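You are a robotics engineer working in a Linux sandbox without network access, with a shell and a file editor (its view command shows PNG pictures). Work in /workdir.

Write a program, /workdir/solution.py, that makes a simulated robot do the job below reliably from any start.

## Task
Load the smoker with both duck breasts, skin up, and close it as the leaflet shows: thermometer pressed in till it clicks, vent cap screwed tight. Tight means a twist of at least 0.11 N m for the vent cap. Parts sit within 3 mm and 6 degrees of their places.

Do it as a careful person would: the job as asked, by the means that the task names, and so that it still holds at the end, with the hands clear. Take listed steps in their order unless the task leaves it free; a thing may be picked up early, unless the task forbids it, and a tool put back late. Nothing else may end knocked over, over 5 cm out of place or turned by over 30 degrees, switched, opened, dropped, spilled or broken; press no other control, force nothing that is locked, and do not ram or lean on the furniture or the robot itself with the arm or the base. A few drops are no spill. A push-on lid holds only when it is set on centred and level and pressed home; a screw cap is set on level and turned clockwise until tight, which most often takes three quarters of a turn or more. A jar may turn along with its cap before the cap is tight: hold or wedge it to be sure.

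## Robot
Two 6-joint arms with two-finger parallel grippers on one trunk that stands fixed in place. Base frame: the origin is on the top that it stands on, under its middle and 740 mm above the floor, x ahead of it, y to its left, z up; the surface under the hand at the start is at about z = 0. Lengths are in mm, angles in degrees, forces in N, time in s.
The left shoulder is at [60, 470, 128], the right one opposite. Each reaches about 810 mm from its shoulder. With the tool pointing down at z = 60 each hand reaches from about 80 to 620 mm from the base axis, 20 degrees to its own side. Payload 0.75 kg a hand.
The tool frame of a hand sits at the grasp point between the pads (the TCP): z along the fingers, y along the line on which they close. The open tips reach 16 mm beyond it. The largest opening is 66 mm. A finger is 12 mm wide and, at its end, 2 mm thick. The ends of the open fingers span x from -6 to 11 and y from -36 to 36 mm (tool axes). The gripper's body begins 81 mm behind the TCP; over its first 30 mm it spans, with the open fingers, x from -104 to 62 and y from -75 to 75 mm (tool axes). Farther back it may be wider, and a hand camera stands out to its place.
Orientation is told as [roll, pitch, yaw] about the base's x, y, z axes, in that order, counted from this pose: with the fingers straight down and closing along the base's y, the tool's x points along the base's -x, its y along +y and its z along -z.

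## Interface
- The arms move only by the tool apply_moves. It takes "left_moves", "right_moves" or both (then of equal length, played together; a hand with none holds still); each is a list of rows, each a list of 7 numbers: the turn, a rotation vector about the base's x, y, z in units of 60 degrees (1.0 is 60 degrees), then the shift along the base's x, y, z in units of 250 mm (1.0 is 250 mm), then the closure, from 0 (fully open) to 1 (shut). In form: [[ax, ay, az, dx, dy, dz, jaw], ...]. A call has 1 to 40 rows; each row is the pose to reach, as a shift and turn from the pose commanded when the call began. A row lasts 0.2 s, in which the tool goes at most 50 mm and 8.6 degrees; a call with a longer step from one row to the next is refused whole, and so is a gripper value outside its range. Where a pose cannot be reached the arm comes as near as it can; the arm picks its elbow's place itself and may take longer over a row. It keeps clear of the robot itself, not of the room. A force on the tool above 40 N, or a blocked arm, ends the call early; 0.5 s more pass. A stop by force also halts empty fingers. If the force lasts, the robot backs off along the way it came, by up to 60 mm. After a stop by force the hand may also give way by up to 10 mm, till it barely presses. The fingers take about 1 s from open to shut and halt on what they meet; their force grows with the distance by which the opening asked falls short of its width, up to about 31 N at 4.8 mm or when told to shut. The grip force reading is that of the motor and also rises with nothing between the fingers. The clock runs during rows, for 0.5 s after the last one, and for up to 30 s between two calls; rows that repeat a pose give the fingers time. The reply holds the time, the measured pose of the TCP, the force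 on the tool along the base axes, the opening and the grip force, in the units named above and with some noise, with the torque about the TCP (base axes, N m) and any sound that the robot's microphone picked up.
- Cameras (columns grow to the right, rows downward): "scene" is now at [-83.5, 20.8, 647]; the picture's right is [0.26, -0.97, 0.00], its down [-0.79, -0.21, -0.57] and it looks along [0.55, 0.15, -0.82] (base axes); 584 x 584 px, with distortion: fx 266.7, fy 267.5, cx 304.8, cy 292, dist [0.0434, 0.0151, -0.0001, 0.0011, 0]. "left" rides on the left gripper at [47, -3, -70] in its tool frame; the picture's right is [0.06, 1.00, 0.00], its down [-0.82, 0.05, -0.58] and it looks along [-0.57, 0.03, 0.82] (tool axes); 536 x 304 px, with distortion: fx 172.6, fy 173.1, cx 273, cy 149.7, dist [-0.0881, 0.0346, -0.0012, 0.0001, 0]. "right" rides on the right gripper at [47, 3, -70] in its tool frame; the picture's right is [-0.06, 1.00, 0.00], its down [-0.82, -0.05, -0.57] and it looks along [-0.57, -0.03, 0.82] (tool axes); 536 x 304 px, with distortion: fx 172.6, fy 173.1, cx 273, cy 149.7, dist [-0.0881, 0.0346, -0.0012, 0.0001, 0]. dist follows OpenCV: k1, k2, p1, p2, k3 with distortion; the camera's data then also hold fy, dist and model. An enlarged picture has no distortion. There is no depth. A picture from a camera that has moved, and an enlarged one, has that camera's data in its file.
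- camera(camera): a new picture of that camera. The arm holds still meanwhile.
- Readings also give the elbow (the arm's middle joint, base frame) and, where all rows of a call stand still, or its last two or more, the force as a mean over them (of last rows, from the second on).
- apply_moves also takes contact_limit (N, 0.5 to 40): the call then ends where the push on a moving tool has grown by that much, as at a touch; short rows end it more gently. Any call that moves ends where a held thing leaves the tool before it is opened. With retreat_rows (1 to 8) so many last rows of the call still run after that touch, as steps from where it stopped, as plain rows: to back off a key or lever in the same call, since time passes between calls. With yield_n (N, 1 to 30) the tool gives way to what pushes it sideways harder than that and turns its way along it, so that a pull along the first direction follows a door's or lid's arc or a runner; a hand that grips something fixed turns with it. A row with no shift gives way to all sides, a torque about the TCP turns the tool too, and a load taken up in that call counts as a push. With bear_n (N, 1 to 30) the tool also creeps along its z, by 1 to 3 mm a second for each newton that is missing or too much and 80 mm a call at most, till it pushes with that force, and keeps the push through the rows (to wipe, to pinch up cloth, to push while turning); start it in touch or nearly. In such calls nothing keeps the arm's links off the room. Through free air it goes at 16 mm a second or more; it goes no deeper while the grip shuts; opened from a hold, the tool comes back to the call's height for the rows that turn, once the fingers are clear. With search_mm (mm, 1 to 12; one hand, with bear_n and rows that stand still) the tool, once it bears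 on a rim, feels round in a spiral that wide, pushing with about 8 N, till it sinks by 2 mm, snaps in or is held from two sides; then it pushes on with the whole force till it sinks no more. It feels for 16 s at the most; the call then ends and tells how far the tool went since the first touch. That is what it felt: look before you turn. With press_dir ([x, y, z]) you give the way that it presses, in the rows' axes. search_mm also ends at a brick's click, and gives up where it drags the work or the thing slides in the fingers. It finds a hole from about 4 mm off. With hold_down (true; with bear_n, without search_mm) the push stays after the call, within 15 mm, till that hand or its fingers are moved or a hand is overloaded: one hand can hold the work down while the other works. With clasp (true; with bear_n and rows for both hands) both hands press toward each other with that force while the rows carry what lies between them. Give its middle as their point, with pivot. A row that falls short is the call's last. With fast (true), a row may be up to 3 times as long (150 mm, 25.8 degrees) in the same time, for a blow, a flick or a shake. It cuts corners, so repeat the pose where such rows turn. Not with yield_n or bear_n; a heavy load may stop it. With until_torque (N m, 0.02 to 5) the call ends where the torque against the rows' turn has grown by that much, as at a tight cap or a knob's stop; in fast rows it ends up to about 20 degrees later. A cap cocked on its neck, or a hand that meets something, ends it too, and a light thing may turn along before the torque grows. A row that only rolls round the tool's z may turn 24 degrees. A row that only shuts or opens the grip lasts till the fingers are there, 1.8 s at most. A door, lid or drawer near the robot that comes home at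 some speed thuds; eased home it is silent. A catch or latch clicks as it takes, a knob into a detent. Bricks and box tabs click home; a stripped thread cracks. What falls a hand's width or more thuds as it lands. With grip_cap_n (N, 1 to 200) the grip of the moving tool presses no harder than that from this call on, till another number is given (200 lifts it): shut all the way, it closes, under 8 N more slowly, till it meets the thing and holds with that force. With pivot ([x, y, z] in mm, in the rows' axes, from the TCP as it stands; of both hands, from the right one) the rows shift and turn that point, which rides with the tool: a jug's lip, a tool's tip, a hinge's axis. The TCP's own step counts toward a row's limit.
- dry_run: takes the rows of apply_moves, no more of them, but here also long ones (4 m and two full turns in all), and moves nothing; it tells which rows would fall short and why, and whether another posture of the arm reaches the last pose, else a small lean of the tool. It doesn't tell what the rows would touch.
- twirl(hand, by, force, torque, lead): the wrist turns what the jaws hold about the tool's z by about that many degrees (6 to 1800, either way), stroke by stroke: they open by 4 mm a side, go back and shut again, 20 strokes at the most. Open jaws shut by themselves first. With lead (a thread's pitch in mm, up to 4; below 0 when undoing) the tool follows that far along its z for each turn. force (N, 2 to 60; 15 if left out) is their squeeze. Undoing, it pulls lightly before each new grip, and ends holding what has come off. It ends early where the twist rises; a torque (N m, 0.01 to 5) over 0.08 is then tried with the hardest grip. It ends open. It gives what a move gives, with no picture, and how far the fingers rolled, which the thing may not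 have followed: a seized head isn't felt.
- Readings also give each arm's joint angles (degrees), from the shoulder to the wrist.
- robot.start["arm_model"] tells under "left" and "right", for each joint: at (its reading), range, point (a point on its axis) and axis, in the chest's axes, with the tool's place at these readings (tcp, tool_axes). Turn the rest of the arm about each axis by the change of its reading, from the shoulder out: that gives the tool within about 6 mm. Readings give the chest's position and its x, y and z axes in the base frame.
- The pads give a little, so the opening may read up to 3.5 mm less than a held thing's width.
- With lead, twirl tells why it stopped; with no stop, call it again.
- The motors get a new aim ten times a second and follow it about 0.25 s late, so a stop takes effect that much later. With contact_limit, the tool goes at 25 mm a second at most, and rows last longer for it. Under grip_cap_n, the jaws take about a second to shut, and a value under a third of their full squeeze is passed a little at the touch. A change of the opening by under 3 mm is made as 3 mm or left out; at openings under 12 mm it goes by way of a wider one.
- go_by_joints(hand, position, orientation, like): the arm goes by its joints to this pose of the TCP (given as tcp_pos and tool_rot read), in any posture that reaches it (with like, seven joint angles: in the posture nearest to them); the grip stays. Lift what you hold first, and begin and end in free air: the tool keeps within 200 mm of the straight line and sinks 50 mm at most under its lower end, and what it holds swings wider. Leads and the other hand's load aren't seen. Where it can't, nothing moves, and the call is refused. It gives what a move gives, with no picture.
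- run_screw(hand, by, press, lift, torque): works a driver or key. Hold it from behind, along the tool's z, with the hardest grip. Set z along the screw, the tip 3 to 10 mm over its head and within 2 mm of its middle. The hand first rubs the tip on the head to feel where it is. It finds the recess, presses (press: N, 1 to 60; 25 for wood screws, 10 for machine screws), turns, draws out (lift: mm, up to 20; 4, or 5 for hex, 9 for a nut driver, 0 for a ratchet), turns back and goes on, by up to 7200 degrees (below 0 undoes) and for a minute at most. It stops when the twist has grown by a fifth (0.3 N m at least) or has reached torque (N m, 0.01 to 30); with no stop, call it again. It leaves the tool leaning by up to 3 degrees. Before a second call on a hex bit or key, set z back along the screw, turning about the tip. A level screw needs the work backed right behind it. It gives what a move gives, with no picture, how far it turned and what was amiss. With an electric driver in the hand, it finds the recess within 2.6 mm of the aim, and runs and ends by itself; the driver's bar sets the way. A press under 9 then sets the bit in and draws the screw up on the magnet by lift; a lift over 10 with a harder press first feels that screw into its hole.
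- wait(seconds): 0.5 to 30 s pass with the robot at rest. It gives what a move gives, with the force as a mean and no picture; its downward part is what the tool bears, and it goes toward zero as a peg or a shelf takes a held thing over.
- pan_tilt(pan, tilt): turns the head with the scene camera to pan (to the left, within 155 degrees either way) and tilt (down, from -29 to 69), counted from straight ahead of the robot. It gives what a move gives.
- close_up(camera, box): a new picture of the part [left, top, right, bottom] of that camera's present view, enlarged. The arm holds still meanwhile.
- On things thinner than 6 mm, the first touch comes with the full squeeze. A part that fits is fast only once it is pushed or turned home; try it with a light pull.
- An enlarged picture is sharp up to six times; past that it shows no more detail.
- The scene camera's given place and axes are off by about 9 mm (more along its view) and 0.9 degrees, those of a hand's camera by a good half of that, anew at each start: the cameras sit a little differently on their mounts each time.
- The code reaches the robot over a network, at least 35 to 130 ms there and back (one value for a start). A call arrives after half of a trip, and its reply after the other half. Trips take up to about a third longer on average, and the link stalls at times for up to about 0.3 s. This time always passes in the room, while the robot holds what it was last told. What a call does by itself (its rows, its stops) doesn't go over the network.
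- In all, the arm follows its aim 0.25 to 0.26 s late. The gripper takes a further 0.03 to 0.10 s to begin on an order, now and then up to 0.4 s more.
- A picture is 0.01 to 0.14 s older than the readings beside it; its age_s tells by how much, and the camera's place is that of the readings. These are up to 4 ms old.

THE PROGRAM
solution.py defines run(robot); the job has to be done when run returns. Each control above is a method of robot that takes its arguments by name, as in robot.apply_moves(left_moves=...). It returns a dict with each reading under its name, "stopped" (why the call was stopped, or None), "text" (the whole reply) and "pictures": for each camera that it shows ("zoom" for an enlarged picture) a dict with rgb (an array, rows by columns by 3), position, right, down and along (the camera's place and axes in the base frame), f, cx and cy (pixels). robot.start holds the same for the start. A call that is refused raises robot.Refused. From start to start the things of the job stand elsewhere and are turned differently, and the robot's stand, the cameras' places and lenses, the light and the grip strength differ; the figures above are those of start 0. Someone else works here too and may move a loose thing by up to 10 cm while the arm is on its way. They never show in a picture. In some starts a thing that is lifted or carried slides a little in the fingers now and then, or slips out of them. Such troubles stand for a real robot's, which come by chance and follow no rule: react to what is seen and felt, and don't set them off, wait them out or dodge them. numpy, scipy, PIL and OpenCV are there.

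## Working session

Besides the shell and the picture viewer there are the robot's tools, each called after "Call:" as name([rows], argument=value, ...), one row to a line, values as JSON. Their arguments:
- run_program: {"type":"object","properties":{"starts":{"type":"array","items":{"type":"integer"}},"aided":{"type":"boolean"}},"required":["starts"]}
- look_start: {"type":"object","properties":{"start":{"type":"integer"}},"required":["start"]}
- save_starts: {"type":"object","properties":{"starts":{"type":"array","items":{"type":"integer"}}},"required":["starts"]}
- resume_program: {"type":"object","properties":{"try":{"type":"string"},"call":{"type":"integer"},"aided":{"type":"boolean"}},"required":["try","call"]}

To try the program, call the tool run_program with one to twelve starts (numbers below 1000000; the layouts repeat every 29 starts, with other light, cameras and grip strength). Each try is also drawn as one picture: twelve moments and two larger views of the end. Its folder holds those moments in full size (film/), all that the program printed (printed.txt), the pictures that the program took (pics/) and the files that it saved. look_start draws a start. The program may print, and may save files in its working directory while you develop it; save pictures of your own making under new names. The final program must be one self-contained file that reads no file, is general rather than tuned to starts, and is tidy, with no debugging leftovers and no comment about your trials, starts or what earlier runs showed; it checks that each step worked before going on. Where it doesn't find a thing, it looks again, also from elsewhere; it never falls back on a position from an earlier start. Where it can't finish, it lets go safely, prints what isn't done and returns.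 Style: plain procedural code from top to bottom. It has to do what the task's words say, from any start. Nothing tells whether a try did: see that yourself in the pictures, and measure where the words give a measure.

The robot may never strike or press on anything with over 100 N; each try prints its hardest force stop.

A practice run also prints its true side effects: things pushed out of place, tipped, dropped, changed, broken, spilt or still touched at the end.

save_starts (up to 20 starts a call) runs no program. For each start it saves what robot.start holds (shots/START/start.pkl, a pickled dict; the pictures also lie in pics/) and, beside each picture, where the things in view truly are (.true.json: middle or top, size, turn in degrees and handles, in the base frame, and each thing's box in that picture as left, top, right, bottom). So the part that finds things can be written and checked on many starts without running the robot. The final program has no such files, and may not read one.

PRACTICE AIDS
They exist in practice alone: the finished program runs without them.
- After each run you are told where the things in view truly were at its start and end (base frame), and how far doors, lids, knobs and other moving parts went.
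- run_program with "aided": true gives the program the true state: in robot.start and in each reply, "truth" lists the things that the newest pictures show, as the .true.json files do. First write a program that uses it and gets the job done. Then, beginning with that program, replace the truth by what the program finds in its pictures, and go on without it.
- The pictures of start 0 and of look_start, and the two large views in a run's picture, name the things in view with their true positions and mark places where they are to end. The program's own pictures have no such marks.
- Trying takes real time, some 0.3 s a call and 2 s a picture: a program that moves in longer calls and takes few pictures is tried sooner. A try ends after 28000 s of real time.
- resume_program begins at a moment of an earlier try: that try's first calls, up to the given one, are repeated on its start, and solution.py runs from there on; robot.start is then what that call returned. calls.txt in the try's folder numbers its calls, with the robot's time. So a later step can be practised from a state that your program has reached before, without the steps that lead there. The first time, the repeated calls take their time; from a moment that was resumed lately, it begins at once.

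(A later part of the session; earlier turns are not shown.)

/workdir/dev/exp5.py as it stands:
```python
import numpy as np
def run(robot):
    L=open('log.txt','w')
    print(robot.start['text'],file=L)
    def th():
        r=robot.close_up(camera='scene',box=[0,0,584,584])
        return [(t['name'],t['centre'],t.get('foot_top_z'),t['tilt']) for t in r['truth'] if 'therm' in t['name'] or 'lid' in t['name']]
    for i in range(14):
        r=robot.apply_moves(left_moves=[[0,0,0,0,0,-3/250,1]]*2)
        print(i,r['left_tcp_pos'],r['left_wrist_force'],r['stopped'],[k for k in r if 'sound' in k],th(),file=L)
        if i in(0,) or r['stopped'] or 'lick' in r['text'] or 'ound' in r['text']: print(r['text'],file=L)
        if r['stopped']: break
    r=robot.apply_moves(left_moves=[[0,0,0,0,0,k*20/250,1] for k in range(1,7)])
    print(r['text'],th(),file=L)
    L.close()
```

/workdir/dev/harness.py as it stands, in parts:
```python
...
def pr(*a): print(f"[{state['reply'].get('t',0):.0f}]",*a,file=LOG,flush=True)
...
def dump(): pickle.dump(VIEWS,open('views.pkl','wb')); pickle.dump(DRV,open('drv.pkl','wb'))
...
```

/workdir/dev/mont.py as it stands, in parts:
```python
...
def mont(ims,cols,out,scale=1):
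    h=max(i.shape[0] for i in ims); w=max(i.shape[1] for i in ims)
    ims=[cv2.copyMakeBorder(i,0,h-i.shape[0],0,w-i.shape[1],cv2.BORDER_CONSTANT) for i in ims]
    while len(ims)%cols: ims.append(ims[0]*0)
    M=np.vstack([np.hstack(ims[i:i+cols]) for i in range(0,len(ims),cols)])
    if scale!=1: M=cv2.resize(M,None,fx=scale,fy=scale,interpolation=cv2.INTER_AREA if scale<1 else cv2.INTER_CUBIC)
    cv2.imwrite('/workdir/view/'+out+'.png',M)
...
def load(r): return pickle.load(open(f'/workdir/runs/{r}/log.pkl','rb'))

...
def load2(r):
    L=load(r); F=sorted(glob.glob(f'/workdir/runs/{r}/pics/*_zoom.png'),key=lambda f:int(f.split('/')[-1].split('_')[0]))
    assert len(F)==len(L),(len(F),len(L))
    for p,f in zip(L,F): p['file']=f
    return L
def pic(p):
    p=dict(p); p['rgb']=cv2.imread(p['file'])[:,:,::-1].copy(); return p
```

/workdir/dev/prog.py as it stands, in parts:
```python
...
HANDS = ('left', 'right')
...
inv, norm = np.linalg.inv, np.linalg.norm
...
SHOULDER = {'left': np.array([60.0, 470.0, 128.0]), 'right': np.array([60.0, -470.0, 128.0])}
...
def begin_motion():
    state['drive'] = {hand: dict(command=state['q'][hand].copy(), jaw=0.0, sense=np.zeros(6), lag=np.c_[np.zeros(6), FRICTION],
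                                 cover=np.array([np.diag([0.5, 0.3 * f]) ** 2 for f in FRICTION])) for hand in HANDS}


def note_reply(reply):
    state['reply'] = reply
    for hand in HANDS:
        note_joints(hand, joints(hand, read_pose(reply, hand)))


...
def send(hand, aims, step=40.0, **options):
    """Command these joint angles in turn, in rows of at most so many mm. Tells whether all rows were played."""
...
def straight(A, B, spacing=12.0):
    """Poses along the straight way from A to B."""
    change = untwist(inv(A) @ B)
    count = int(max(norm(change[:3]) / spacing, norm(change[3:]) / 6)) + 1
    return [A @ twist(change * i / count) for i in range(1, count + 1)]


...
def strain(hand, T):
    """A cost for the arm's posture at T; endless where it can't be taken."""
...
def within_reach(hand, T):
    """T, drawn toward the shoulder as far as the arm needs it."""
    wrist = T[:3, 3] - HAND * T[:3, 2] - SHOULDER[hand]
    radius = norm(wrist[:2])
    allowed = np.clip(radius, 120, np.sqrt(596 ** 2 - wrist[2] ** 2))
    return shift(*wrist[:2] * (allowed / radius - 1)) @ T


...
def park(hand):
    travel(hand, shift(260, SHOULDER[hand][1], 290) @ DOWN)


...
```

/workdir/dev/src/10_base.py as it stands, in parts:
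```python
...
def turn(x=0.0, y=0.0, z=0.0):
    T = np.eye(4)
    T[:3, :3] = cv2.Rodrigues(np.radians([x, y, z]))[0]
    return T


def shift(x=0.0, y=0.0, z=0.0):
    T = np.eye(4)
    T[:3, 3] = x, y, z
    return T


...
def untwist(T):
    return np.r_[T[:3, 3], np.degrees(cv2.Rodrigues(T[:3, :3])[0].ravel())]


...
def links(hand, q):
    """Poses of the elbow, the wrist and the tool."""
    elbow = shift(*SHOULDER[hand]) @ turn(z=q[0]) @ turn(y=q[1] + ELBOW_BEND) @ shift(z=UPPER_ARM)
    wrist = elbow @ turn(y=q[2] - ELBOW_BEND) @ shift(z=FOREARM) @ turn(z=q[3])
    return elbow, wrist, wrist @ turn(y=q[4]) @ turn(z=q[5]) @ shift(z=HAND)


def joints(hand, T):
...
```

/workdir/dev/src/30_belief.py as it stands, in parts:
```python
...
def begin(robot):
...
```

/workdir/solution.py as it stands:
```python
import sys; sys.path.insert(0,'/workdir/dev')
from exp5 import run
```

Call:
resume_program(try="014_start100", call=186, aided=true)

```text
start 100: the program ran to its end; ended at 206 s after 20 calls; force stops 1, the hardest at 40 N; side effects: none; picture: runs/015_start100/film.png
truly, at the start (base frame, mm): smoker pan middle [383.0, 34.0, 47.0], turned 1.0 degrees; steel cup middle [224.0, 235.0, 17.0], turned 128.0 degrees; oak chip puck middle [433.0, 250.0, 19.0], turned 168.0 degrees; drip tray middle [293.0, 406.0, 20.0], turned -89.0 degrees; wire rack middle [458.0, 408.0, 37.0], turned -89.0 degrees; duck breast middle [280.0, -265.0, 22.0], turned -85.0 degrees; duck breast middle [137.0, -271.0, 13.0], turned 168.0 degrees; smoker lid middle [477.0, -351.0, 29.0], turned 72.0 degrees; dial thermometer middle [263.0, -430.0, 35.0], turned -90.0 degrees; vent cap middle [174.0, -152.0, 9.0], turned -41.0 degrees; duck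 board middle [373.0, -310.0, 22.0], turned -90.0 degrees; smoker leaflet middle [643.0, 20.0, 133.0], turned -90.0 degrees; rack board middle [372.0, 362.0, 5.0], turned -89.0 degrees
truly, at the end (base frame, mm): smoker pan middle [383.0, 34.0, 47.0], turned 2.0 degrees; steel cup middle [224.0, 235.0, 17.0], turned 128.0 degrees; oak chip puck middle [433.0, 250.0, 19.0], turned 168.0 degrees; drip tray middle [293.0, 406.0, 20.0], turned -89.0 degrees; wire rack middle [458.0, 408.0, 37.0], turned -89.0 degrees; duck breast middle [280.0, -265.0, 22.0], turned -85.0 degrees; duck breast middle [137.0, -271.0, 13.0], turned 168.0 degrees; smoker lid middle [384.0, 35.0, 107.0], turned 2.0 degrees; dial thermometer middle [482.0, 38.0, 109.0], turned -125.0 degrees; vent cap middle [174.0, -152.0, 9.0], turned -41.0 degrees; smoker leaflet middle [643.0, 20.0, 133.0], turned -90.0 degrees; blue tea towel middle [324.0, -589.0, 27.0], its own corners [[218.0, -520.0, 1.0], [353.0, -593.0, 1.0], [464.0, -575.0, 4.0], [229.0, -560.0, 38.0]], 15% lying open; duck board middle [374.0, -310.0, 22.0], turned -90.0 degrees; rack board middle [372.0, 362.0, 5.0], turned -89.0 degrees
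```

```bash
cd /workdir; cat runs/015_start100/log.txt | cut -c1-260
```

```text
t: 194.2
left_tcp_pos: [482.4, 39.3, 152.2]
left_tool_rot: [0.5, -28.4, -41.5]
left_wrist_force: [2.9, -3.6, 25.2]
left_moment: [0.29, 0.34, 0.01]
left_width: 0.0
left_gripper_force: 25.8
left_joint angles: [46.5, 32.0, 0.0, 62.3, -3.3, 57.4, 6.1]
left_elbow: [204.1, 317.9, 350.8]
right_tcp_pos: [259.6, -469.1, 284.3]
right_tool_rot: [0.5, 1.8, -7.7]
right_wrist_force: [-1.5, 0.0, 0.3]
right_moment: [-0.02, 0.06, -0.04]
right_width: 66.0
right_gripper_force: 0.1
right_joint angles: [-0.4, -27.8, 0.0, 105.7, 0.7, 103.9, 7.4]
right_elbow: [-27.0, -469.1, 421.0]
left joints allow a turn about the tool's z of: [180.0, -160.0]
chest position: [-0.0, 0.1, 127.9]
chest axes: [[1.0, 0.0, 0.0004], [0.0, 1.0, 0.0], [-0.0004, 0.0, 1.0]]
head pan, tilt: [3.1, 58.1]
0 [483.1, 38.5, 152.2] [2.0, -1.5, 25.4] None [] [('smoker lid', [384.0, 35.0, 107.0], [87.0, 126.0], 0), ('dial thermometer', [482.0, 38.0, 110.0], [84.0, 136.0], 2)]
t: 195.2
left_tcp_pos: [483.1, 38.5, 152.2]
left_tool_rot: [0.5, -28.8, -41.5]
left_wrist_force: [2.0, -1.5, 25.4]
left_moment: [0.34, 0.33, 0.03]
left_width: 0.0
left_gripper_force: 26.0
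left_joint angles: [46.5, 32.0, 0.0, 62.5, -3.4, 57.0, 6.2]
left_elbow: [204.1, 317.9, 350.8]
right_tcp_pos: [259.6, -469.1, 284.3]
right_tool_rot: [0.5, 1.8, -7.7]
right_wrist_force: [-2.6, -0.3, 0.2]
right_moment: [-0.04, 0.04, -0.04]
right_width: 66.0
right_gripper_force: 0.1
right_joint angles: [-0.4, -27.8, 0.0, 105.7, 0.7, 103.9, 7.4]
right_elbow: [-27.0, -469.1, 421.0]
left joints allow a turn about the tool's z of: [180.0, -160.0]
chest position: [-0.0, 0.1, 127.9]
chest axes: [[1.0, 0.0, 0.0004], [0.0, 1.0, 0.0], [-0.0004, 0.0, 1.0]]
head pan, tilt: [3.1, 58.1]
1 [483.9, 37.9, 152.1] [3.7, -5.3, 28.9] None [] [('smoker lid', [384.0, 35.0, 107.0], [87.0, 126.0], 0), ('dial thermometer', [482.0, 38.0, 110.0], [84.0, 136.0], 2)]
2 [484.2, 37.6, 152.0] [4.9, -6.2, 30.5] None [] [('smoker lid', [384.0, 35.0, 107.0], [87.0, 126.0], 0), ('dial thermometer', [482.0, 38.0, 110.0], [84.0, 135.0], 2)]
3 [484.5, 37.2, 151.7] [2.3, -2.5, 31.9] None [] [('smoker lid', [384.0, 35.0, 107.0], [87.0, 126.0], 0), ('dial thermometer', [482.0, 38.0, 110.0], [84.0, 135.0], 2)]
4 [485.4, 36.7, 151.8] [2.9, -3.6, 34.1] None [] [('smoker lid', [384.0, 35.0, 107.0], [87.0, 126.0], 0), ('dial thermometer', [482.0, 38.0, 110.0], [84.0, 135.0], 2)]
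5 [485.7, 36.4, 151.7] [1.2, -1.4, 33.4] None [] [('smoker lid', [384.0, 35.0, 107.0], [87.0, 126.0], 0), ('dial thermometer', [482.0, 38.0, 110.0], [84.0, 135.0], 2)]
6 [486.2, 35.6, 151.6] [2.9, -4.0, 36.6] None [] [('smoker lid', [384.0, 35.0, 107.0], [87.0, 126.0], 0), ('dial thermometer', [482.0, 38.0, 110.0], [84.0, 135.0], 2)]
7 [486.7, 35.2, 151.5] [-0.7, -0.5, 37.0] None [] [('smoker lid', [384.0, 35.0, 107.0], [87.0, 126.0], 0), ('dial thermometer', [482.0, 38.0, 110.0], [84.0, 135.0], 2)]
8 [487.3, 35.0, 151.4] [-7.3, 7.8, -4.2] stopped in row 2 (left hand): the force on the tool passed its limit at 40 N (the readings are from after the stop); the commanded pose is now the measured one [] [('smoker lid', [384.0, 35.0, 107.0], [87.0, 126.0], 0),
t: 203.8
left_tcp_pos: [487.3, 35.0, 151.4]
left_tool_rot: [0.3, -31.6, -41.5]
left_wrist_force: [-7.3, 7.8, -4.2]
left_moment: [-0.24, -0.18, 0.0]
left_width: 0.0
left_gripper_force: 0.1
left_joint angles: [46.5, 31.4, 0.0, 64.6, -3.7, 52.7, 6.5]
left_elbow: [203.0, 320.1, 353.1]
right_tcp_pos: [259.8, -469.0, 284.1]
right_tool_rot: [0.5, 1.9, -7.7]
right_wrist_force: [0.1, -1.1, 1.6]
right_moment: [0.01, 0.04, 0.03]
right_width: 66.0
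right_gripper_force: 0.1
right_joint angles: [-0.4, -27.8, 0.0, 105.8, 0.8, 103.9, 7.4]
right_elbow: [-27.0, -469.1, 421.0]
left joints allow a turn about the tool's z of: [180.0, -170.0]
chest position: [-0.0, 0.1, 127.9]
chest axes: [[1.0, -0.0001, 0.0], [0.0001, 1.0, 0.0], [0.0, 0.0, 1.0]]
head pan, tilt: [3.1, 58.1]
stops so far: 1, the hardest at 40 N
stopped in row 2 (left hand): the force on the tool passed its limit at 40 N (the readings are from after the stop); the commanded pose is now the measured one
t: 205.7
left_tcp_pos: [488.2, 35.4, 277.7]
left_tool_rot: [0.4, -32.0, -41.2]
left_wrist_force: [-13.7, 14.3, -10.4]
left_moment: [-0.12, -0.19, 0.04]
left_width: 0.0
left_gripper_force: 0.0
left_joint angles: [46.5, 36.8, 0.0, 30.8, -3.2, 80.6, 4.9]
left_elbow: [217.2, 305.0, 333.0]
right_tcp_pos: [259.8, -469.0, 284.0]
right_tool_rot: [0.5, 1.9, -7.7]
right_wrist_force: [0.4, 0.8, 1.2]
right_moment: [0.0, 0.0, 0.01]
right_width: 66.0
right_gripper_force: 0.1
right_joint angles: [-0.4, -27.8, 0.0, 105.8, 0.8, 103.9, 7.4]
right_elbow: [-27.0, -469.1, 421.0]
left joints allow a turn about the tool's z of: [180.0, -170.0]
chest position: [-0.0, 0.1, 127.9]
chest axes: [[1.0, 0.0, 0.0], [0.0, 1.0, 0.0], [0.0, 0.0, 1.0]]
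head pan, tilt: [3.1, 58.1]
stops so far: 1, the hardest at 40 N [('smoker lid', [384.0, 35.0, 107.0], [87.0, 126.0], 0), ('dial thermometer', [482.0, 38.0, 109.0], [83.0, 134.0], 1)]
```

```bash
cd /workdir/dev; grep -h TEXT ../runs/*/log.txt | sort | uniq -c | head; cat mont.py; cat > t4.py <<'E'
from off import *
ims=[]
for r in('008_start31','008_start35','008_start33','008_start36'):
    L=load2(r)
    for p in L:
        if 'therm' in p['tag'] and p['tag'].endswith('z'): p=pic(p); ims.append((255*(p['rgb'][:,:,::-1]/255.)**.7).astype(np.uint8)); print(r,p['tag'])
mont(ims[:8],2,'a',1.2)
E
python t4.py
```

```text
      1 [107]   TEXT heard: thud
      1 [270]   TEXT right hand out of reach, approached as far as the arm can: row 3 (row 3: joint 6 at its end (1 is at the shoulder); short by 12.0 mm and 1.0 degrees)
import numpy as np, cv2, pickle
def mont(ims,cols,out,scale=1):
    h=max(i.shape[0] for i in ims); w=max(i.shape[1] for i in ims)
    ims=[cv2.copyMakeBorder(i,0,h-i.shape[0],0,w-i.shape[1],cv2.BORDER_CONSTANT) for i in ims]
    while len(ims)%cols: ims.append(ims[0]*0)
    M=np.vstack([np.hstack(ims[i:i+cols]) for i in range(0,len(ims),cols)])
    if scale!=1: M=cv2.resize(M,None,fx=scale,fy=scale,interpolation=cv2.INTER_AREA if scale<1 else cv2.INTER_CUBIC)
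    cv2.imwrite('/workdir/view/'+out+'.png',M)
def lab(p,t=None,g=1):
    im=p['rgb'][:,:,::-1].copy()
    if g!=1: im=(255*(im/255.)**g).astype(np.uint8)
    cv2.putText(im,str(t if t is not None else p.get('tag','')),(4,16),0,0.5,(0,255,255),1); return im
def load(r): return pickle.load(open(f'/workdir/runs/{r}/log.pkl','rb'))

import glob
def load2(r):
    L=load(r); F=sorted(glob.glob(f'/workdir/runs/{r}/pics/*_zoom.png'),key=lambda f:int(f.split('/')[-1].split('_')[0]))
    assert len(F)==len(L),(len(F),len(L))
    for p,f in zip(L,F): p['file']=f
    return L
def pic(p):
    p=dict(p); p['rgb']=cv2.imread(p['file'])[:,:,::-1].copy(); return p
008_start31 dial thermometerz
008_start31 dial thermometerz
008_start35 dial thermometerz
008_start35 dial thermometerz
008_start33 dial thermometerz
008_start33 dial thermometerz
008_start36 dial thermometerz
008_start36 dial thermometerz
```

View /workdir/view/a.png

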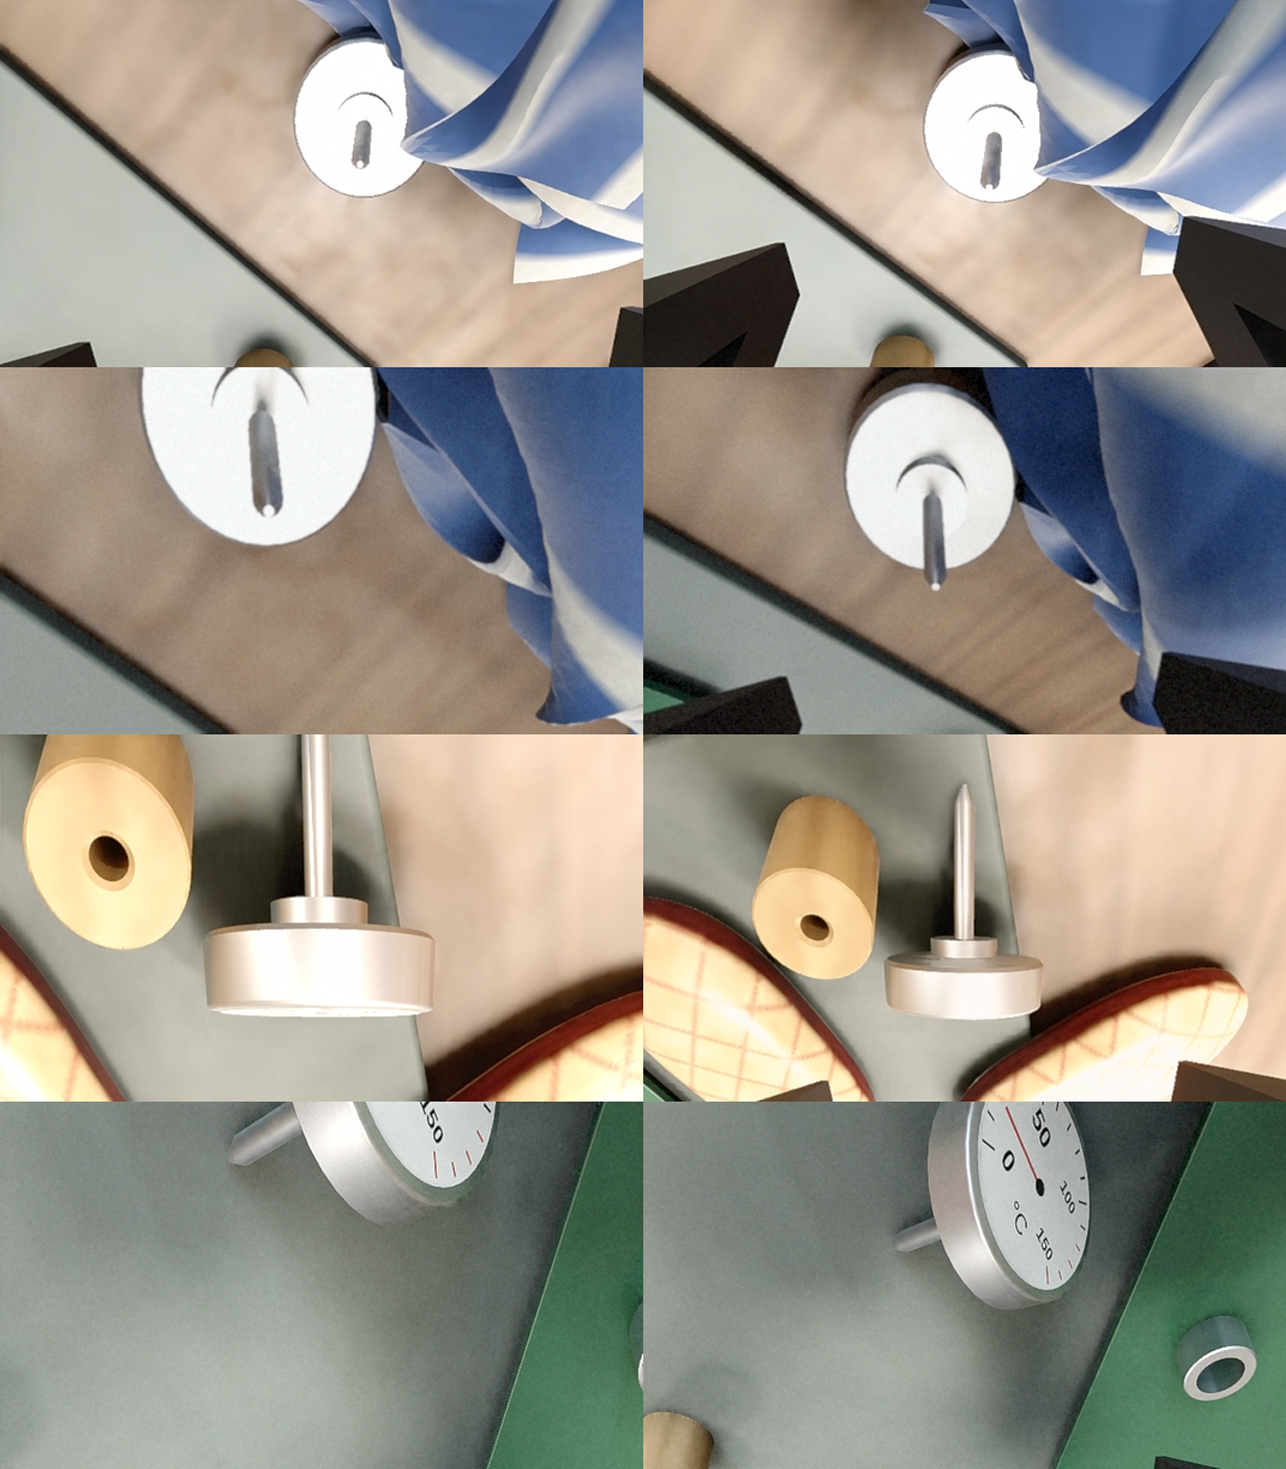

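```bash
cd /workdir/dev; cat > t5.py <<'E'
from off import *
np.set_printoptions(precision=3)
def jac(h,q):
    T=links(h,q)[2]; J=[]
    for d in np.eye(6)*.01:
        U=links(h,q+d)[2]; J.append(np.r_[(U-T)[:3,3]/1000,np.radians(untwist(U@inv(T))[3:])]/np.radians(.01))
    return np.array(J)
for r in ['100','88','140','128','103']:
  D=pickle.load(open(f'../runs/014_start{r}/drv.pkl','rb'))
  for h in HANDS:
    X=[];Y=[]
    for a,b in zip(D,D[1:]):
        if abs(a[h][1]-b[h][1])[:5].max()>2.5 or abs(a[h][0]-b[h][0]).max()<.01: continue
        t=[jac(h,x[h][1])@np.r_[x[h][2],x[h][3]] for x in(a,b)]
        X.append((b[h][0]-b[h][1])-(a[h][0]-a[h][1])); Y.append(t[1]-t[0])
    if len(X)<20: continue
    X=np.array(X);Y=np.array(Y); K=-(X*Y).sum(0)/(X*X).sum(0)
    print(r,h[0],len(X),'K Nm/deg',K,'res',(Y+X*K).std(0),'sdX',X.std(0))
D=pickle.load(open(f'../runs/014_start100/drv.pkl','rb'))
for d in D:
    c,q,F,M,t=d['left']
    if 172<t<200: print(t,c-q,jac('left',q)@np.r_[F,M])
E
python t5.py
```

```text
100 l 93 K Nm/deg [-0.366  1.651  0.974  0.046  0.397  0.014] res [0.452 1.605 2.242 0.186 1.051 0.03 ] sdX [0.145 0.518 0.368 0.334 0.411 0.257]
100 r 106 K Nm/deg [ 1.199  0.684  3.463 -0.141 -1.316  0.011] res [0.458 1.975 2.824 0.177 2.662 0.044] sdX [0.203 1.976 0.638 0.2   0.389 0.239]
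88 l 98 K Nm/deg [0.396 0.952 3.447 0.009 0.817 0.026] res [0.459 1.895 2.504 0.181 1.441 0.031] sdX [0.194 0.488 0.408 0.399 0.406 0.284]
88 r 250 K Nm/deg [ 1.223  0.333  4.121  0.151 -2.963  0.023] res [0.429 3.254 3.754 0.158 3.67  0.042] sdX [0.19  2.206 0.773 0.135 0.446 0.181]
140 r 202 K Nm/deg [ 0.762  0.474  4.027  0.027 -0.261  0.053] res [0.462 1.913 2.688 0.174 2.175 0.044] sdX [0.133 1.108 0.458 0.242 0.302 0.291]
128 r 59 K Nm/deg [ 1.895  0.907  3.521 -0.015 -1.176  0.02 ] res [0.792 1.384 2.084 0.168 1.872 0.046] sdX [0.123 1.592 0.468 0.458 0.251 0.466]
103 l 31 K Nm/deg [ 1.729  0.626  5.414 -0.349 -2.25   0.027] res [0.264 1.501 1.526 0.166 1.728 0.035] sdX [0.135 1.223 0.518 0.071 0.224 0.151]
103 r 71 K Nm/deg [ 1.314  0.847  4.665 -0.212 -1.85   0.034] res [0.889 2.139 2.538 0.172 2.706 0.048] sdX [0.185 1.979 0.555 0.203 0.3   0.233]
172.2 [-0.804  1.264 -2.308  1.26   0.449 -0.779] [0.191 3.138 5.38  0.02  3.858 0.025]
173.2 [-0.802  1.166 -2.119  1.354  0.468 -0.802] [ 0.303  1.352  3.268  0.08   2.672 -0.01 ]
175.2 [-0.663  0.958 -1.83   1.274  0.38  -0.844] [-0.172 -0.941 -0.391 -0.092  0.245  0.03 ]
176.4 [-0.404 -1.77   0.293  1.328 -0.796 -1.037] [-0.457 -2.041 -5.021 -0.125 -3.829 -0.041]
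177.2 [-0.26  -2.016  0.325  1.192 -0.887 -0.965] [-0.196 -1.402 -4.703 -0.034 -3.775 -0.001]
178.0 [-0.255 -2.062  0.411  1.197 -0.934 -0.977] [-0.236 -1.    -3.674 -0.068 -2.959 -0.051]
178.8 [-0.453 -1.732 -0.403  1.546 -0.227 -1.038] [-0.83  -1.549 -5.07  -0.091 -4.057  0.01 ]
179.8 [-0.578 -1.68  -0.068  1.699 -0.398 -1.243] [-0.183 -1.397 -4.511 -0.051 -3.562 -0.049]
180.5 [-0.557 -1.561  0.167  1.514 -0.566 -1.285] [-0.438 -2.477 -5.434 -0.07  -3.884 -0.001]
181.3 [-0.548 -1.299  0.336  1.497 -0.698 -1.306] [-0.436 -3.172 -5.612 -0.085 -3.71  -0.02 ]
182.3 [-0.543 -0.918  0.292  1.47  -0.635 -1.321] [-0.357 -3.912 -5.843 -0.025 -3.531  0.023]
183.3 [-0.539 -0.569  0.245  1.441 -0.538 -1.333] [ 0.63  -4.543 -5.876  0.275 -3.207  0.006]
184.3 [-0.506 -0.262  0.281  1.411 -0.582 -1.321] [ 0.696 -4.605 -5.512  0.279 -2.809  0.009]
185.3 [-0.543 -0.117  0.626  1.515 -0.66  -1.434] [-0.226 -6.036 -6.259  0.047 -2.823  0.007]
186.3 [-0.531  0.235  0.649  1.485 -0.636 -1.441] [ 0.066 -6.717 -6.521  0.102 -2.762 -0.013]
187.3 [-0.518  0.631  0.597  1.454 -0.581 -1.445] [-0.201 -7.301 -6.893  0.072 -2.814  0.012]
188.3 [-0.508  0.67   0.397  1.526 -0.613 -1.569] [ 0.041 -4.911 -4.016  0.079 -1.301  0.024]
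189.1 [-0.574  0.821  0.681  1.638 -0.535 -1.714] [ 0.068 -8.83  -7.61   0.149 -2.788  0.019]
190.1 [-0.546  1.195  0.648  1.549 -0.483 -1.586] [-0.244 -9.031 -7.317  0.067 -2.415 -0.006]
191.1 [-0.509  1.651  0.283  1.497 -0.176 -1.544] [  0.197 -10.101  -8.529   0.188  -3.024  -0.024]
191.8 [-0.543  1.83   0.663  1.635 -0.522 -1.685] [  0.105 -10.187  -7.521   0.158  -2.098   0.001]
192.6 [-0.52   2.318  0.442  1.583 -0.291 -1.663] [  0.477 -11.782  -8.983   0.292  -2.702  -0.017]
193.4 [-0.499  2.596  0.59   1.495 -0.324 -1.543] [ -0.386 -12.516  -8.757   0.072  -2.218  -0.015]
194.2 [-0.472  2.974  0.624  1.455 -0.338 -1.529] [  0.295 -15.143 -10.763   0.275  -2.87   -0.026]
197.0 [-0.461  0.497 -0.704  1.375 -0.228 -0.807] [ 0.104  2.43   4.877 -0.125  3.363 -0.02 ]
199.6 [-0.438  0.431 -0.636  1.322 -0.336 -0.677] [ 0.46  -0.677 -1.192  0.067 -0.662 -0.034]
```

```bash
cd /workdir/runs; for s in 88 140 111; do echo == $s; sed -n '/TIGHT/,$p' 014_start$s/log.txt | grep -v "see#\|jaw\|TRUE [lt]" | awk '/ R /{printf "%s/%s/%s ", $6,$12,$16; next} {print ""; print}' | cut -c1-700; done; grep -h "TRUE cap" 013_start*/log.txt | tail; grep -h -i "twirl\|stroke" 013_start*/log.txt | head -5 | cut -c1-300
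```

```text
== 88

[444] TIGHT left 0.9274216412085647
F/q5/w F/q5/w F/q5/w F/q5/w F/q5/w F/q5/w F/q5/w F/q5/w F/q5/w F/q5/w F/q5/w F/q5/w F/q5/w F/q5/w F/q5/w F/q5/w F/q5/w F/q5/w F/q5/w F/q5/w F/q5/w 
[489]   off cap 1.1 -2.6 0.4 xy 89.5 -1.1 F 

[489] TRUE cap 88.6 -2.3 101.5 yaw -68 tilt 0
F/q5/w F/q5/w F/q5/w F/q5/w F/q5/w F/q5/w F/q5/w F/q5/w F/q5/w F/q5/w F/q5/w F/q5/w F/q5/w F/q5/w F/q5/w F/q5/w F/q5/w F/q5/w F/q5/w F/q5/w F/q5/w 
[532]   off cap 1.2 -3.8 0.6 xy 89.5 -1.2 F 

[532] TRUE cap 88.2 -1.3 100.5 yaw -11 tilt 0
F/q5/w F/q5/w F/q5/w F/q5/w F/q5/w F/q5/w F/q5/w F/q5/w F/q5/w F/q5/w F/q5/w F/q5/w F/q5/w F/q5/w F/q5/w F/q5/w F/q5/w F/q5/w F/q5/w F/q5/w F/q5/w 
[575]   off cap 1.0 -5.2 0.7 xy 89.5 -0.9 F 

[575] TRUE cap 88.9 -0.1 99.5 yaw 50 tilt 0
== 140

[274] TIGHT right 0.9236556166724772
F/q5/w F/q5/w F/q5/w F/q5/w F/q5/w F/q5/w F/q5/w F/q5/w F/q5/w F/q5/w F/q5/w F/q5/w F/q5/w F/q5/w F/q5/w F/q5/w F/q5/w F/q5/w F/q5/w F/q5/w F/q5/w 
[322]   off cap 0.9 -1.7 1.0 xy -88.7 0.5 F 

[322] TRUE cap -88.3 0.1 101.5 yaw 28 tilt 0
F/q5/w F/q5/w F/q5/w F/q5/w F/q5/w F/q5/w F/q5/w F/q5/w F/q5/w F/q5/w F/q5/w F/q5/w F/q5/w F/q5/w F/q5/w F/q5/w F/q5/w F/q5/w F/q5/w F/q5/w F/q5/w 
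[368]   off cap 0.7 -3.2 1.1 xy -88.7 0.7 F 

[368] TRUE cap -87.3 0.4 100.5 yaw 88 tilt 0
F/q5/w F/q5/w F/q5/w F/q5/w F/q5/w F/q5/w F/q5/w F/q5/w F/q5/w F/q5/w F/q5/w F/q5/w F/q5/w F/q5/w F/q5/w F/q5/w F/q5/w F/q5/w F/q5/w F/q5/w F/q5/w 
[416]   off cap 0.9 -4.3 1.5 xy -88.8 0.5 F 

[416] TRUE cap -88.1 -0.8 99.5 yaw 148 tilt 0
== 111

[229] TIGHT right 0.9134950384868905
F/q5/w F/q5/w F/q5/w F/q5/w F/q5/w F/q5/w F/q5/w F/q5/w F/q5/w F/q5/w F/q5/w F/q5/w F/q5/w F/q5/w F/q5/w F/q5/w F/q5/w F/q5/w F/q5/w F/q5/w F/q5/w 
[282]   off cap 0.7 -2.5 1.1 xy -89.3 -0.4 F 

[282] TRUE cap -88.1 -0.8 102.5 yaw 31 tilt 0
F/q5/w F/q5/w F/q5/w F/q5/w F/q5/w F/q5/w F/q5/w F/q5/w F/q5/w F/q5/w F/q5/w F/q5/w F/q5/w F/q5/w F/q5/w F/q5/w F/q5/w F/q5/w F/q5/w F/q5/w F/q5/w 
[335]   off cap 1.0 -4.0 1.3 xy -91.8 -7.6 F 

[335] TRUE cap -89.8 -0.7 107.5 yaw 91 tilt 2
F/q5/w F/q5/w F/q5/w F/q5/w F/q5/w F/q5/w F/q5/w F/q5/w F/q5/w F/q5/w F/q5/w F/q5/w F/q5/w F/q5/w F/q5/w F/q5/w F/q5/w F/q5/w F/q5/w F/q5/w F/q5/w 
[392]   off cap 0.8 -5.5 1.4 xy -93.8 -7.2 F 

[392] TRUE cap -93.2 0.6 106.5 yaw 148 tilt 2
[278] TRUE cap -75.1 -41.8 112.5 yaw 40 tilt 34
[369] TRUE cap -70.5 -36.2 112.5 yaw 40 tilt 33
[82] REPLY t: 147.6 | right_tcp_pos: [443.9, -99.0, 37.5] | right_tool_rot: [-2.1, -0.8, -118.3] | right_wrist_force: [0.4, 2.6, 4.8] | right_mean force: [-2.04, 1.46, 5.28] | right_moment: [-0.03, 0.0, 0.01] | right_width: 65.5 | right_gripper_force: 0.0 | fingers rolled: 165.0 | strokes: 5
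[148] REPLY t: 214.0 | right_tcp_pos: [452.1, -106.7, 39.7] | right_tool_rot: [-2.2, -2.3, -125.8] | right_wrist_force: [-1.6, -3.1, 0.8] | right_mean force: [-3.52, -3.44, 1.42] | right_moment: [-0.05, -0.08, 0.07] | right_width: 65.5 | right_gripper_force: 0.1 | fingers rolled: 3.0 | strokes: 3
[214] REPLY t: 253.4 | right_tcp_pos: [451.5, -108.1, 42.5] | right_tool_rot: [-1.5, -3.1, -130.5] | right_wrist_force: [-11.2, -10.4, 0.5] | right_moment: [0.16, -0.34, 0.07] | right_width: 31.5 | right_gripper_force: 13.2 | fingers rolled: 72.0 | strokes: 4 | stopped: the arm has no room for the s
[253]   STOP the arm has no room for the strokes
[161] REPLY t: 196.2 | right_tcp_pos: [249.1, 11.2, 126.2] | right_tool_rot: [-4.9, 5.0, -101.4] | right_wrist_force: [2.7, 8.1, 2.3] | right_moment: [-0.23, 0.1, 0.05] | right_width: 32.8 | right_gripper_force: 14.1 | fingers rolled: 153.0 | strokes: 5 | stopped: the arm has no room for the strokes
```

```bash
cd /workdir/dev
cat > exp6.py <<'E'
from harness import *
import traceback
def run(robot):
  R=[]
  try:
    begin(robot); begin_motion(); rng=np.random.default_rng(1)
    for h in HANDS:
        pr(h,robot.start[h+'_tcp_pos'],robot.start[h+'_tool_rot'])
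        r=robot.go_by_joints(hand=h,position=[260,SHOULDER[h][1],290],orientation=[0,0,0]); note_reply(r); pr(r['text'])
        state['drive'][h]['command']=joints(h,shift(260,SHOULDER[h][1],290)@DOWN)
    for h in HANDS:
        sg=1 if h=='left' else -1
        for i in range(16):
            while True:
                T=shift(rng.uniform(150,450),sg*rng.uniform(-50,600),rng.uniform(170,260))@turn(z=rng.uniform(-180,180))@turn(y=rng.uniform(0,35))@turn(z=rng.uniform(-180,180))@DOWN
                if strain(h,T)<3 and norm(T[:2,3])>200: break
            q=joints(h,T); c=state['drive'][h]['command']; A=links(h,c)[2]
            path=[]
            for s in np.linspace(0,1,12)[1:]:
                U=links(h,c+(q-c)*s)[2]; U[:3,3]=(A+(T-A)*s)[:3,3]; U[0,3]+=np.sin(np.pi*s)*.5*(320-U[0,3]); path.append(joints(h,within_reach(h,U)))
            send(h,path); R.append((h,state['drive'][h]['command'].copy(),state['q'][h].copy(),path[-1]-path[-2],state['reply'][h+'_wrist_force'],state['reply'][h+'_moment']))
            for k in range(3):
                d=rng.choice([-1,1],6)*[1.5,3.5,2.5,2,2,2]; c=state['drive'][h]['command']; q0=state['q'][h].copy()
                if links(h,c+d)[2][2,3]<150: d[1]=-abs(d[1])
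                send(h,[c+d/2,c+d]); R.append((h,state['drive'][h]['command'].copy(),state['q'][h].copy(),state['q'][h]-q0,state['reply'][h+'_wrist_force'],state['reply'][h+'_moment']))
        send(h,[joints(h,X) for X in straight(links(h,state['drive'][h]['command'])[2],within_reach(h,shift(z=60)@links(h,state['drive'][h]['command'])[2]))])
        park(h)
  except Exception: pr(traceback.format_exc())
  pickle.dump(R,open('lag.pkl','wb'))
E
sed -i 's/exp5/exp6/' ../solution.py
```

```text
(no output)
```

Call:
run_program(starts=[1,16,24], aided=true)

```text
start 1: the program ran to its end; ended at 260 s after 141 calls; force stops 0; side effects: none; picture: runs/016_start1/film.png
truly, at the start (base frame, mm): smoker pan middle [324.0, 10.0, 47.0], turned 161.0 degrees; steel cup middle [270.0, 220.0, 17.0], turned 68.0 degrees; oak chip puck middle [444.0, 218.0, 19.0], turned 156.0 degrees; drip tray middle [277.0, 409.0, 20.0], turned -87.0 degrees; wire rack middle [441.0, 419.0, 37.0], turned -87.0 degrees; duck breast middle [239.0, -270.0, 22.0], turned -91.0 degrees; duck breast middle [270.0, -363.0, 22.0], turned -90.0 degrees; smoker lid middle [430.0, -290.0, 29.0], turned -87.0 degrees; dial thermometer middle [257.0, -439.0, 35.0], turned -87.0 degrees; vent cap middle [217.0, -205.0, 18.0], turned 34.0 degrees; duck board middle [361.0, -314.0, 22.0], turned -87.0 degrees; smoker leaflet middle [641.0, 5.0, 133.0], turned -91.0 degrees; rack board middle [357.0, 369.0, 5.0], turned -87.0 degrees
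truly, at the end (base frame, mm): smoker pan middle [324.0, 10.0, 47.0], turned 161.0 degrees; steel cup middle [270.0, 220.0, 17.0], turned 68.0 degrees; oak chip puck middle [444.0, 218.0, 19.0], turned 156.0 degrees; drip tray middle [277.0, 409.0, 20.0], turned -87.0 degrees; wire rack middle [441.0, 419.0, 37.0], turned -87.0 degrees; duck breast middle [239.0, -270.0, 22.0], turned -91.0 degrees; duck breast middle [270.0, -363.0, 22.0], turned -90.0 degrees; smoker lid middle [430.0, -290.0, 29.0], turned -87.0 degrees; dial thermometer middle [257.0, -439.0, 35.0], turned -87.0 degrees; vent cap middle [217.0, -205.0, 18.0], turned 34.0 degrees; blue tea towel middle [324.0, -589.0, 27.0], its own corners [[218.0, -519.0, 1.0], [353.0, -593.0, 1.0], [464.0, -575.0, 4.0], [230.0, -560.0, 38.0]], 15% lying open; rack board middle [357.0, 369.0, 5.0], turned -87.0 degrees; duck board middle [361.0, -314.0, 22.0], turned -87.0 degrees

start 16: the program ran to its end; ended at 251 s after 141 calls; force stops 0; side effects: none; picture: runs/016_start16/film.png
truly, at the start (base frame, mm): smoker pan middle [328.0, 140.0, 47.0], turned -10.0 degrees; steel cup middle [220.0, 311.0, 17.0], turned -12.0 degrees; oak chip puck middle [335.0, 345.0, 19.0], turned 84.0 degrees; drip tray middle [294.0, 505.0, 20.0], turned -91.0 degrees; wire rack middle [459.0, 502.0, 37.0], turned -91.0 degrees; duck breast middle [280.0, -165.0, 22.0], turned -85.0 degrees; duck breast middle [165.0, -265.0, 13.0], turned -5.0 degrees; smoker lid middle [443.0, -190.0, 29.0], turned -90.0 degrees; dial thermometer middle [263.0, -330.0, 35.0], turned -90.0 degrees; vent cap middle [166.0, -87.0, 9.0], turned 41.0 degrees; duck board middle [373.0, -210.0, 22.0],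 turned -90.0 degrees; rack board middle [371.0, 459.0, 5.0], turned -91.0 degrees; smoker leaflet middle [642.0, 140.0, 133.0], turned -90.0 degrees
truly, at the end (base frame, mm): smoker pan middle [328.0, 140.0, 47.0], turned -10.0 degrees; steel cup middle [220.0, 311.0, 17.0], turned -12.0 degrees; oak chip puck middle [335.0, 345.0, 19.0], turned 84.0 degrees; drip tray middle [294.0, 505.0, 20.0], turned -91.0 degrees; wire rack middle [459.0, 502.0, 37.0], turned -91.0 degrees; duck breast middle [280.0, -165.0, 22.0], turned -85.0 degrees; duck breast middle [165.0, -265.0, 13.0], turned -5.0 degrees; smoker lid middle [443.0, -190.0, 29.0], turned -90.0 degrees; dial thermometer middle [263.0, -330.0, 35.0], turned -90.0 degrees; vent cap middle [166.0, -87.0, 9.0], turned 41.0 degrees; blue tea towel middle [324.0, -489.0, 27.0], its own corners [[218.0, -420.0, 1.0], [353.0, -493.0, 1.0], [464.0, -475.0, 4.0], [229.0, -460.0, 38.0]], 15% lying open; rack board middle [371.0, 459.0, 5.0], turned -91.0 degrees; duck board middle [373.0, -210.0, 22.0], turned -90.0 degrees

start 24: the program ran to its end; ended at 248 s after 141 calls; force stops 0; side effects: none; picture: runs/016_start24/film.png
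truly, at the start (base frame, mm): smoker pan middle [340.0, -12.0, 47.0], turned -13.0 degrees; steel cup middle [216.0, 187.0, 17.0], turned 140.0 degrees; oak chip puck middle [370.0, 174.0, 19.0], turned -56.0 degrees; drip tray middle [291.0, 367.0, 20.0], turned -92.0 degrees; wire rack middle [456.0, 362.0, 37.0], turned -92.0 degrees; duck breast middle [280.0, -315.0, 22.0], turned -85.0 degrees; duck breast middle [280.0, -405.0, 22.0], turned -93.0 degrees; smoker lid middle [443.0, -340.0, 29.0], turned -90.0 degrees; dial thermometer middle [263.0, -480.0, 35.0], turned -90.0 degrees; vent cap middle [153.0, -210.0, 9.0], turned -41.0 degrees; duck board middle [373.0, -360.0, 22.0], turned -90.0 degrees; rack board middle [368.0, 320.0, 5.0], turned -92.0 degrees; smoker leaflet middle [652.0, -11.0, 133.0], turned -90.0 degrees
truly, at the end (base frame, mm): smoker pan middle [340.0, -12.0, 47.0], turned -13.0 degrees; steel cup middle [216.0, 187.0, 17.0], turned 140.0 degrees; oak chip puck middle [370.0, 174.0, 19.0], turned -56.0 degrees; drip tray middle [291.0, 367.0, 20.0], turned -92.0 degrees; wire rack middle [456.0, 362.0, 37.0], turned -92.0 degrees; duck breast middle [280.0, -315.0, 22.0], turned -85.0 degrees; duck breast middle [280.0, -405.0, 22.0], turned -93.0 degrees; smoker lid middle [443.0, -340.0, 29.0], turned -90.0 degrees; dial thermometer middle [263.0, -480.0, 35.0], turned -90.0 degrees; vent cap middle [153.0, -210.0, 9.0], turned -41.0 degrees; blue tea towel middle [324.0, -639.0, 27.0], its own corners [[218.0, -569.0, 1.0], [353.0, -643.0, 1.0], [464.0, -625.0, 4.0], [230.0, -610.0, 38.0]], 15% lying open; duck board middle [373.0, -360.0, 22.0], turned -90.0 degrees; rack board middle [368.0, 320.0, 5.0], turned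 -92.0 degrees
```

```bash
cd /workdir/dev; head -30 ../runs/016_start1/log.txt | cut -c1-200; cat > t6.py <<'E'
from off import *
np.set_printoptions(precision=2)
def tor(h,q):
    e,w,t=links(h,q); o=np.array([np.cos(np.radians(q[0])),np.sin(np.radians(q[0])),0]); S=SHOULDER[h]
    E,W,T=[(x[:3,3]-S)@o/300 for x in(e,w,t)]
    g=np.cross(t[:3,2],[0,0,-1]); H=W+.45*(T-W)
    return np.array([0,(.6*E+.5*(E+W)/2*1.0+H)/2,(.5*(W-E)/2+H-E)/1.2,g@w[:3,2],g@w[:3,1],0])
def off(h,c):
    T=links(h,c)[2]
    return np.array([(joints(h,shift(*d[:3])@T@turn(*d[3:]))-joints(h,T))/.01 for d in np.eye(6)*.01]).T
for r in ['1','16','24']:
  D=pickle.load(open(f'../runs/016_start{r}/lag.pkl','rb'))
  for h in HANDS:
    rows=[]
    for hh,c,q,dq,F,M in D:
        if hh!=h: continue
        O=off(h,c); tau=tor(h,q)
        for j in range(6):
            if abs(dq[j])>.5: rows.append((j,O[j],tau[j],np.sign(dq[j]),(c-q)[j],abs(dq[j])))
    J=np.array([x[0] for x in rows]); O=np.array([x[1] for x in rows]); tau=np.array([x[2] for x in rows]); s=np.array([x[3] for x in rows]); y=np.array([x[4] for x in rows])
    I=np.eye(6)[J]
    for po in(1,1000):
      w=np.ones(len(y))
      for it in range(10):
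        A=np.c_[-O,I[:,1:5]*tau[:,None],I*s[:,None],I[:,1:3]*(s*abs(tau))[:,None],I]
        pri=np.r_[[.02*po]*3,[.1*po]*3,[.05]*12,[.5 if po>1 else 100]*6]
        x=np.linalg.solve((A.T*w)@A+np.diag(pri**2),(A.T*w)@y); res=y-A@x; w=1/(1+(res/.25)**2)
      print(r,h[0],'off',x[:6] if po==1 else x[18:],'sag',x[6:10],'fr',x[10:16],x[16:18],'res',np.array([np.median(abs(res[J==j]))*1.48 for j in range(6)]))
E
python t6.py
```

```text
[0] left [338.1, 105.9, 234.1] [0.6, 0.5, 0.0]
[2] t: 1.9
left_tcp_pos: [264.5, 468.8, 287.2]
left_tool_rot: [-0.1, 0.6, -0.2]
left_wrist_force: [7.4, 0.2, 5.3]
left_moment: [-0.05, -0.23, -0.01]
left_width: 66.0
left_gripper_force: 0.1
left_joint angles: [0.3, -27.6, 0.0, 105.0, 0.1, 103.3, 0.1]
left_elbow: [-26.0, 469.9, 422.1]
right_tcp_pos: [304.8, -180.4, 295.0]
right_tool_rot: [-0.3, 0.6, 0.2]
right_wrist_force: [-1.3, 0.0, -2.0]
right_moment: [0.06, -0.14, -0.04]
right_width: 66.0
right_gripper_force: 0.0
right_joint angles: [49.7, 6.0, 0.0, 69.5, 0.2, 105.1, 49.5]
right_elbow: [118.9, -400.8, 420.0]
chest position: [-0.1, 0.1, 128.1]
chest axes: [[1.0, 0.0001, 0.0], [-0.0001, 1.0, 0.0], [0.0, 0.0, 1.0]]
head pan, tilt: [2.9, 58.2]
[2] right [305.3, -180.7, 294.9] [-0.5, 0.4, 0.2]
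[4] t: 3.7
left_tcp_pos: [263.6, 469.3, 286.4]
left_tool_rot: [-0.1, 0.8, -0.1]
left_wrist_force: [6.6, -1.1, 5.1]
left_moment: [-0.06, -0.13, 0.0]
left_width: 66.0
left_gripper_force: 0.0
left_joint angles: [0.2, -27.7, 0.0, 105.2, 0.1, 103.3, 0.0]
1 l off [-0.06  0.28 -0.34  0.    0.05 -0.09] sag [-1.08 -0.37 -0.54 -0.48] fr [0.2  0.56 0.07 0.17 0.22 0.2 ] [0.58 0.44] res [0.15 0.13 0.13 0.12 0.16 0.22]
1 l off [ 0.02 -0.09 -0.18 -0.02  0.03  0.05] sag [-0.95 -0.28 -0.5  -0.45] fr [ 0.2   0.54 -0.01  0.18  0.22  0.21] [0.59 0.52] res [0.15 0.14 0.12 0.15 0.15 0.23]
1 r off [ 0.34  0.13  0.35  0.04 -0.    0.04] sag [-1.07 -0.44 -0.49 -0.25] fr [0.25 0.55 0.26 0.22 0.3  0.19] [0.5  0.24] res [0.09 0.11 0.15 0.1  0.12 0.19]
1 r off [ 0.01 -0.12  0.02  0.02 -0.06 -0.03] sag [-0.99 -0.34 -0.48 -0.25] fr [0.25 0.55 0.2  0.22 0.3  0.18] [0.49 0.3 ] res [0.12 0.12 0.15 0.11 0.11 0.18]
16 l off [ 0.3   0.13  0.26  0.01  0.06 -0.03] sag [-1.12 -0.42 -0.44 -0.24] fr [0.18 0.75 1.27 0.19 0.29 0.3 ] [ 0.43 -0.79] res [0.17 0.12 0.17 0.11 0.17 0.17]
16 l off [ 0.   -0.05  0.11 -0.02 -0.07 -0.01] sag [-1.11 -0.43 -0.36 -0.18] fr [0.19 0.75 1.16 0.19 0.29 0.3 ] [ 0.43 -0.7 ] res [0.16 0.12 0.17 0.12 0.15 0.19]
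16 r off [ 0.1  -0.13  0.28 -0.01  0.    0.01] sag [-1.16 -0.33 -0.52  0.01] fr [0.2  0.51 1.06 0.2  0.31 0.23] [ 0.43 -0.59] res [0.13 0.14 0.15 0.13 0.19 0.2 ]
16 r off [ 0.03 -0.13  0.01  0.03 -0.07  0.01] sag [-0.99 -0.29 -0.52 -0.05] fr [0.2  0.51 1.06 0.21 0.3  0.22] [ 0.42 -0.59] res [0.13 0.14 0.16 0.13 0.19 0.19]
24 l off [ 0.16 -0.04  0.15  0.    0.02 -0.02] sag [-1.05 -0.45 -0.49 -0.11] fr [0.21 0.51 0.13 0.22 0.26 0.24] [0.48 0.32] res [0.12 0.13 0.15 0.13 0.14 0.16]
24 l off [ 0.01 -0.07  0.26 -0.01 -0.03  0.01] sag [-1.   -0.64 -0.46 -0.1 ] fr [0.21 0.51 0.08 0.23 0.26 0.24] [0.49 0.36] res [0.12 0.12 0.16 0.12 0.15 0.15]
24 r off [ 0.55  0.06  0.22  0.   -0.    0.04] sag [-1.07 -0.43 -0.51 -0.34] fr [0.19 0.6  0.69 0.19 0.29 0.26] [ 0.54 -0.23] res [0.12 0.12 0.1  0.14 0.11 0.18]
24 r off [ 0.04 -0.24 -0.02 -0.01 -0.01  0.  ] sag [-0.84 -0.3  -0.5  -0.34] fr [0.19 0.59 0.62 0.19 0.29 0.26] [ 0.53 -0.17] res [0.13 0.11 0.09 0.14 0.12 0.22]
```

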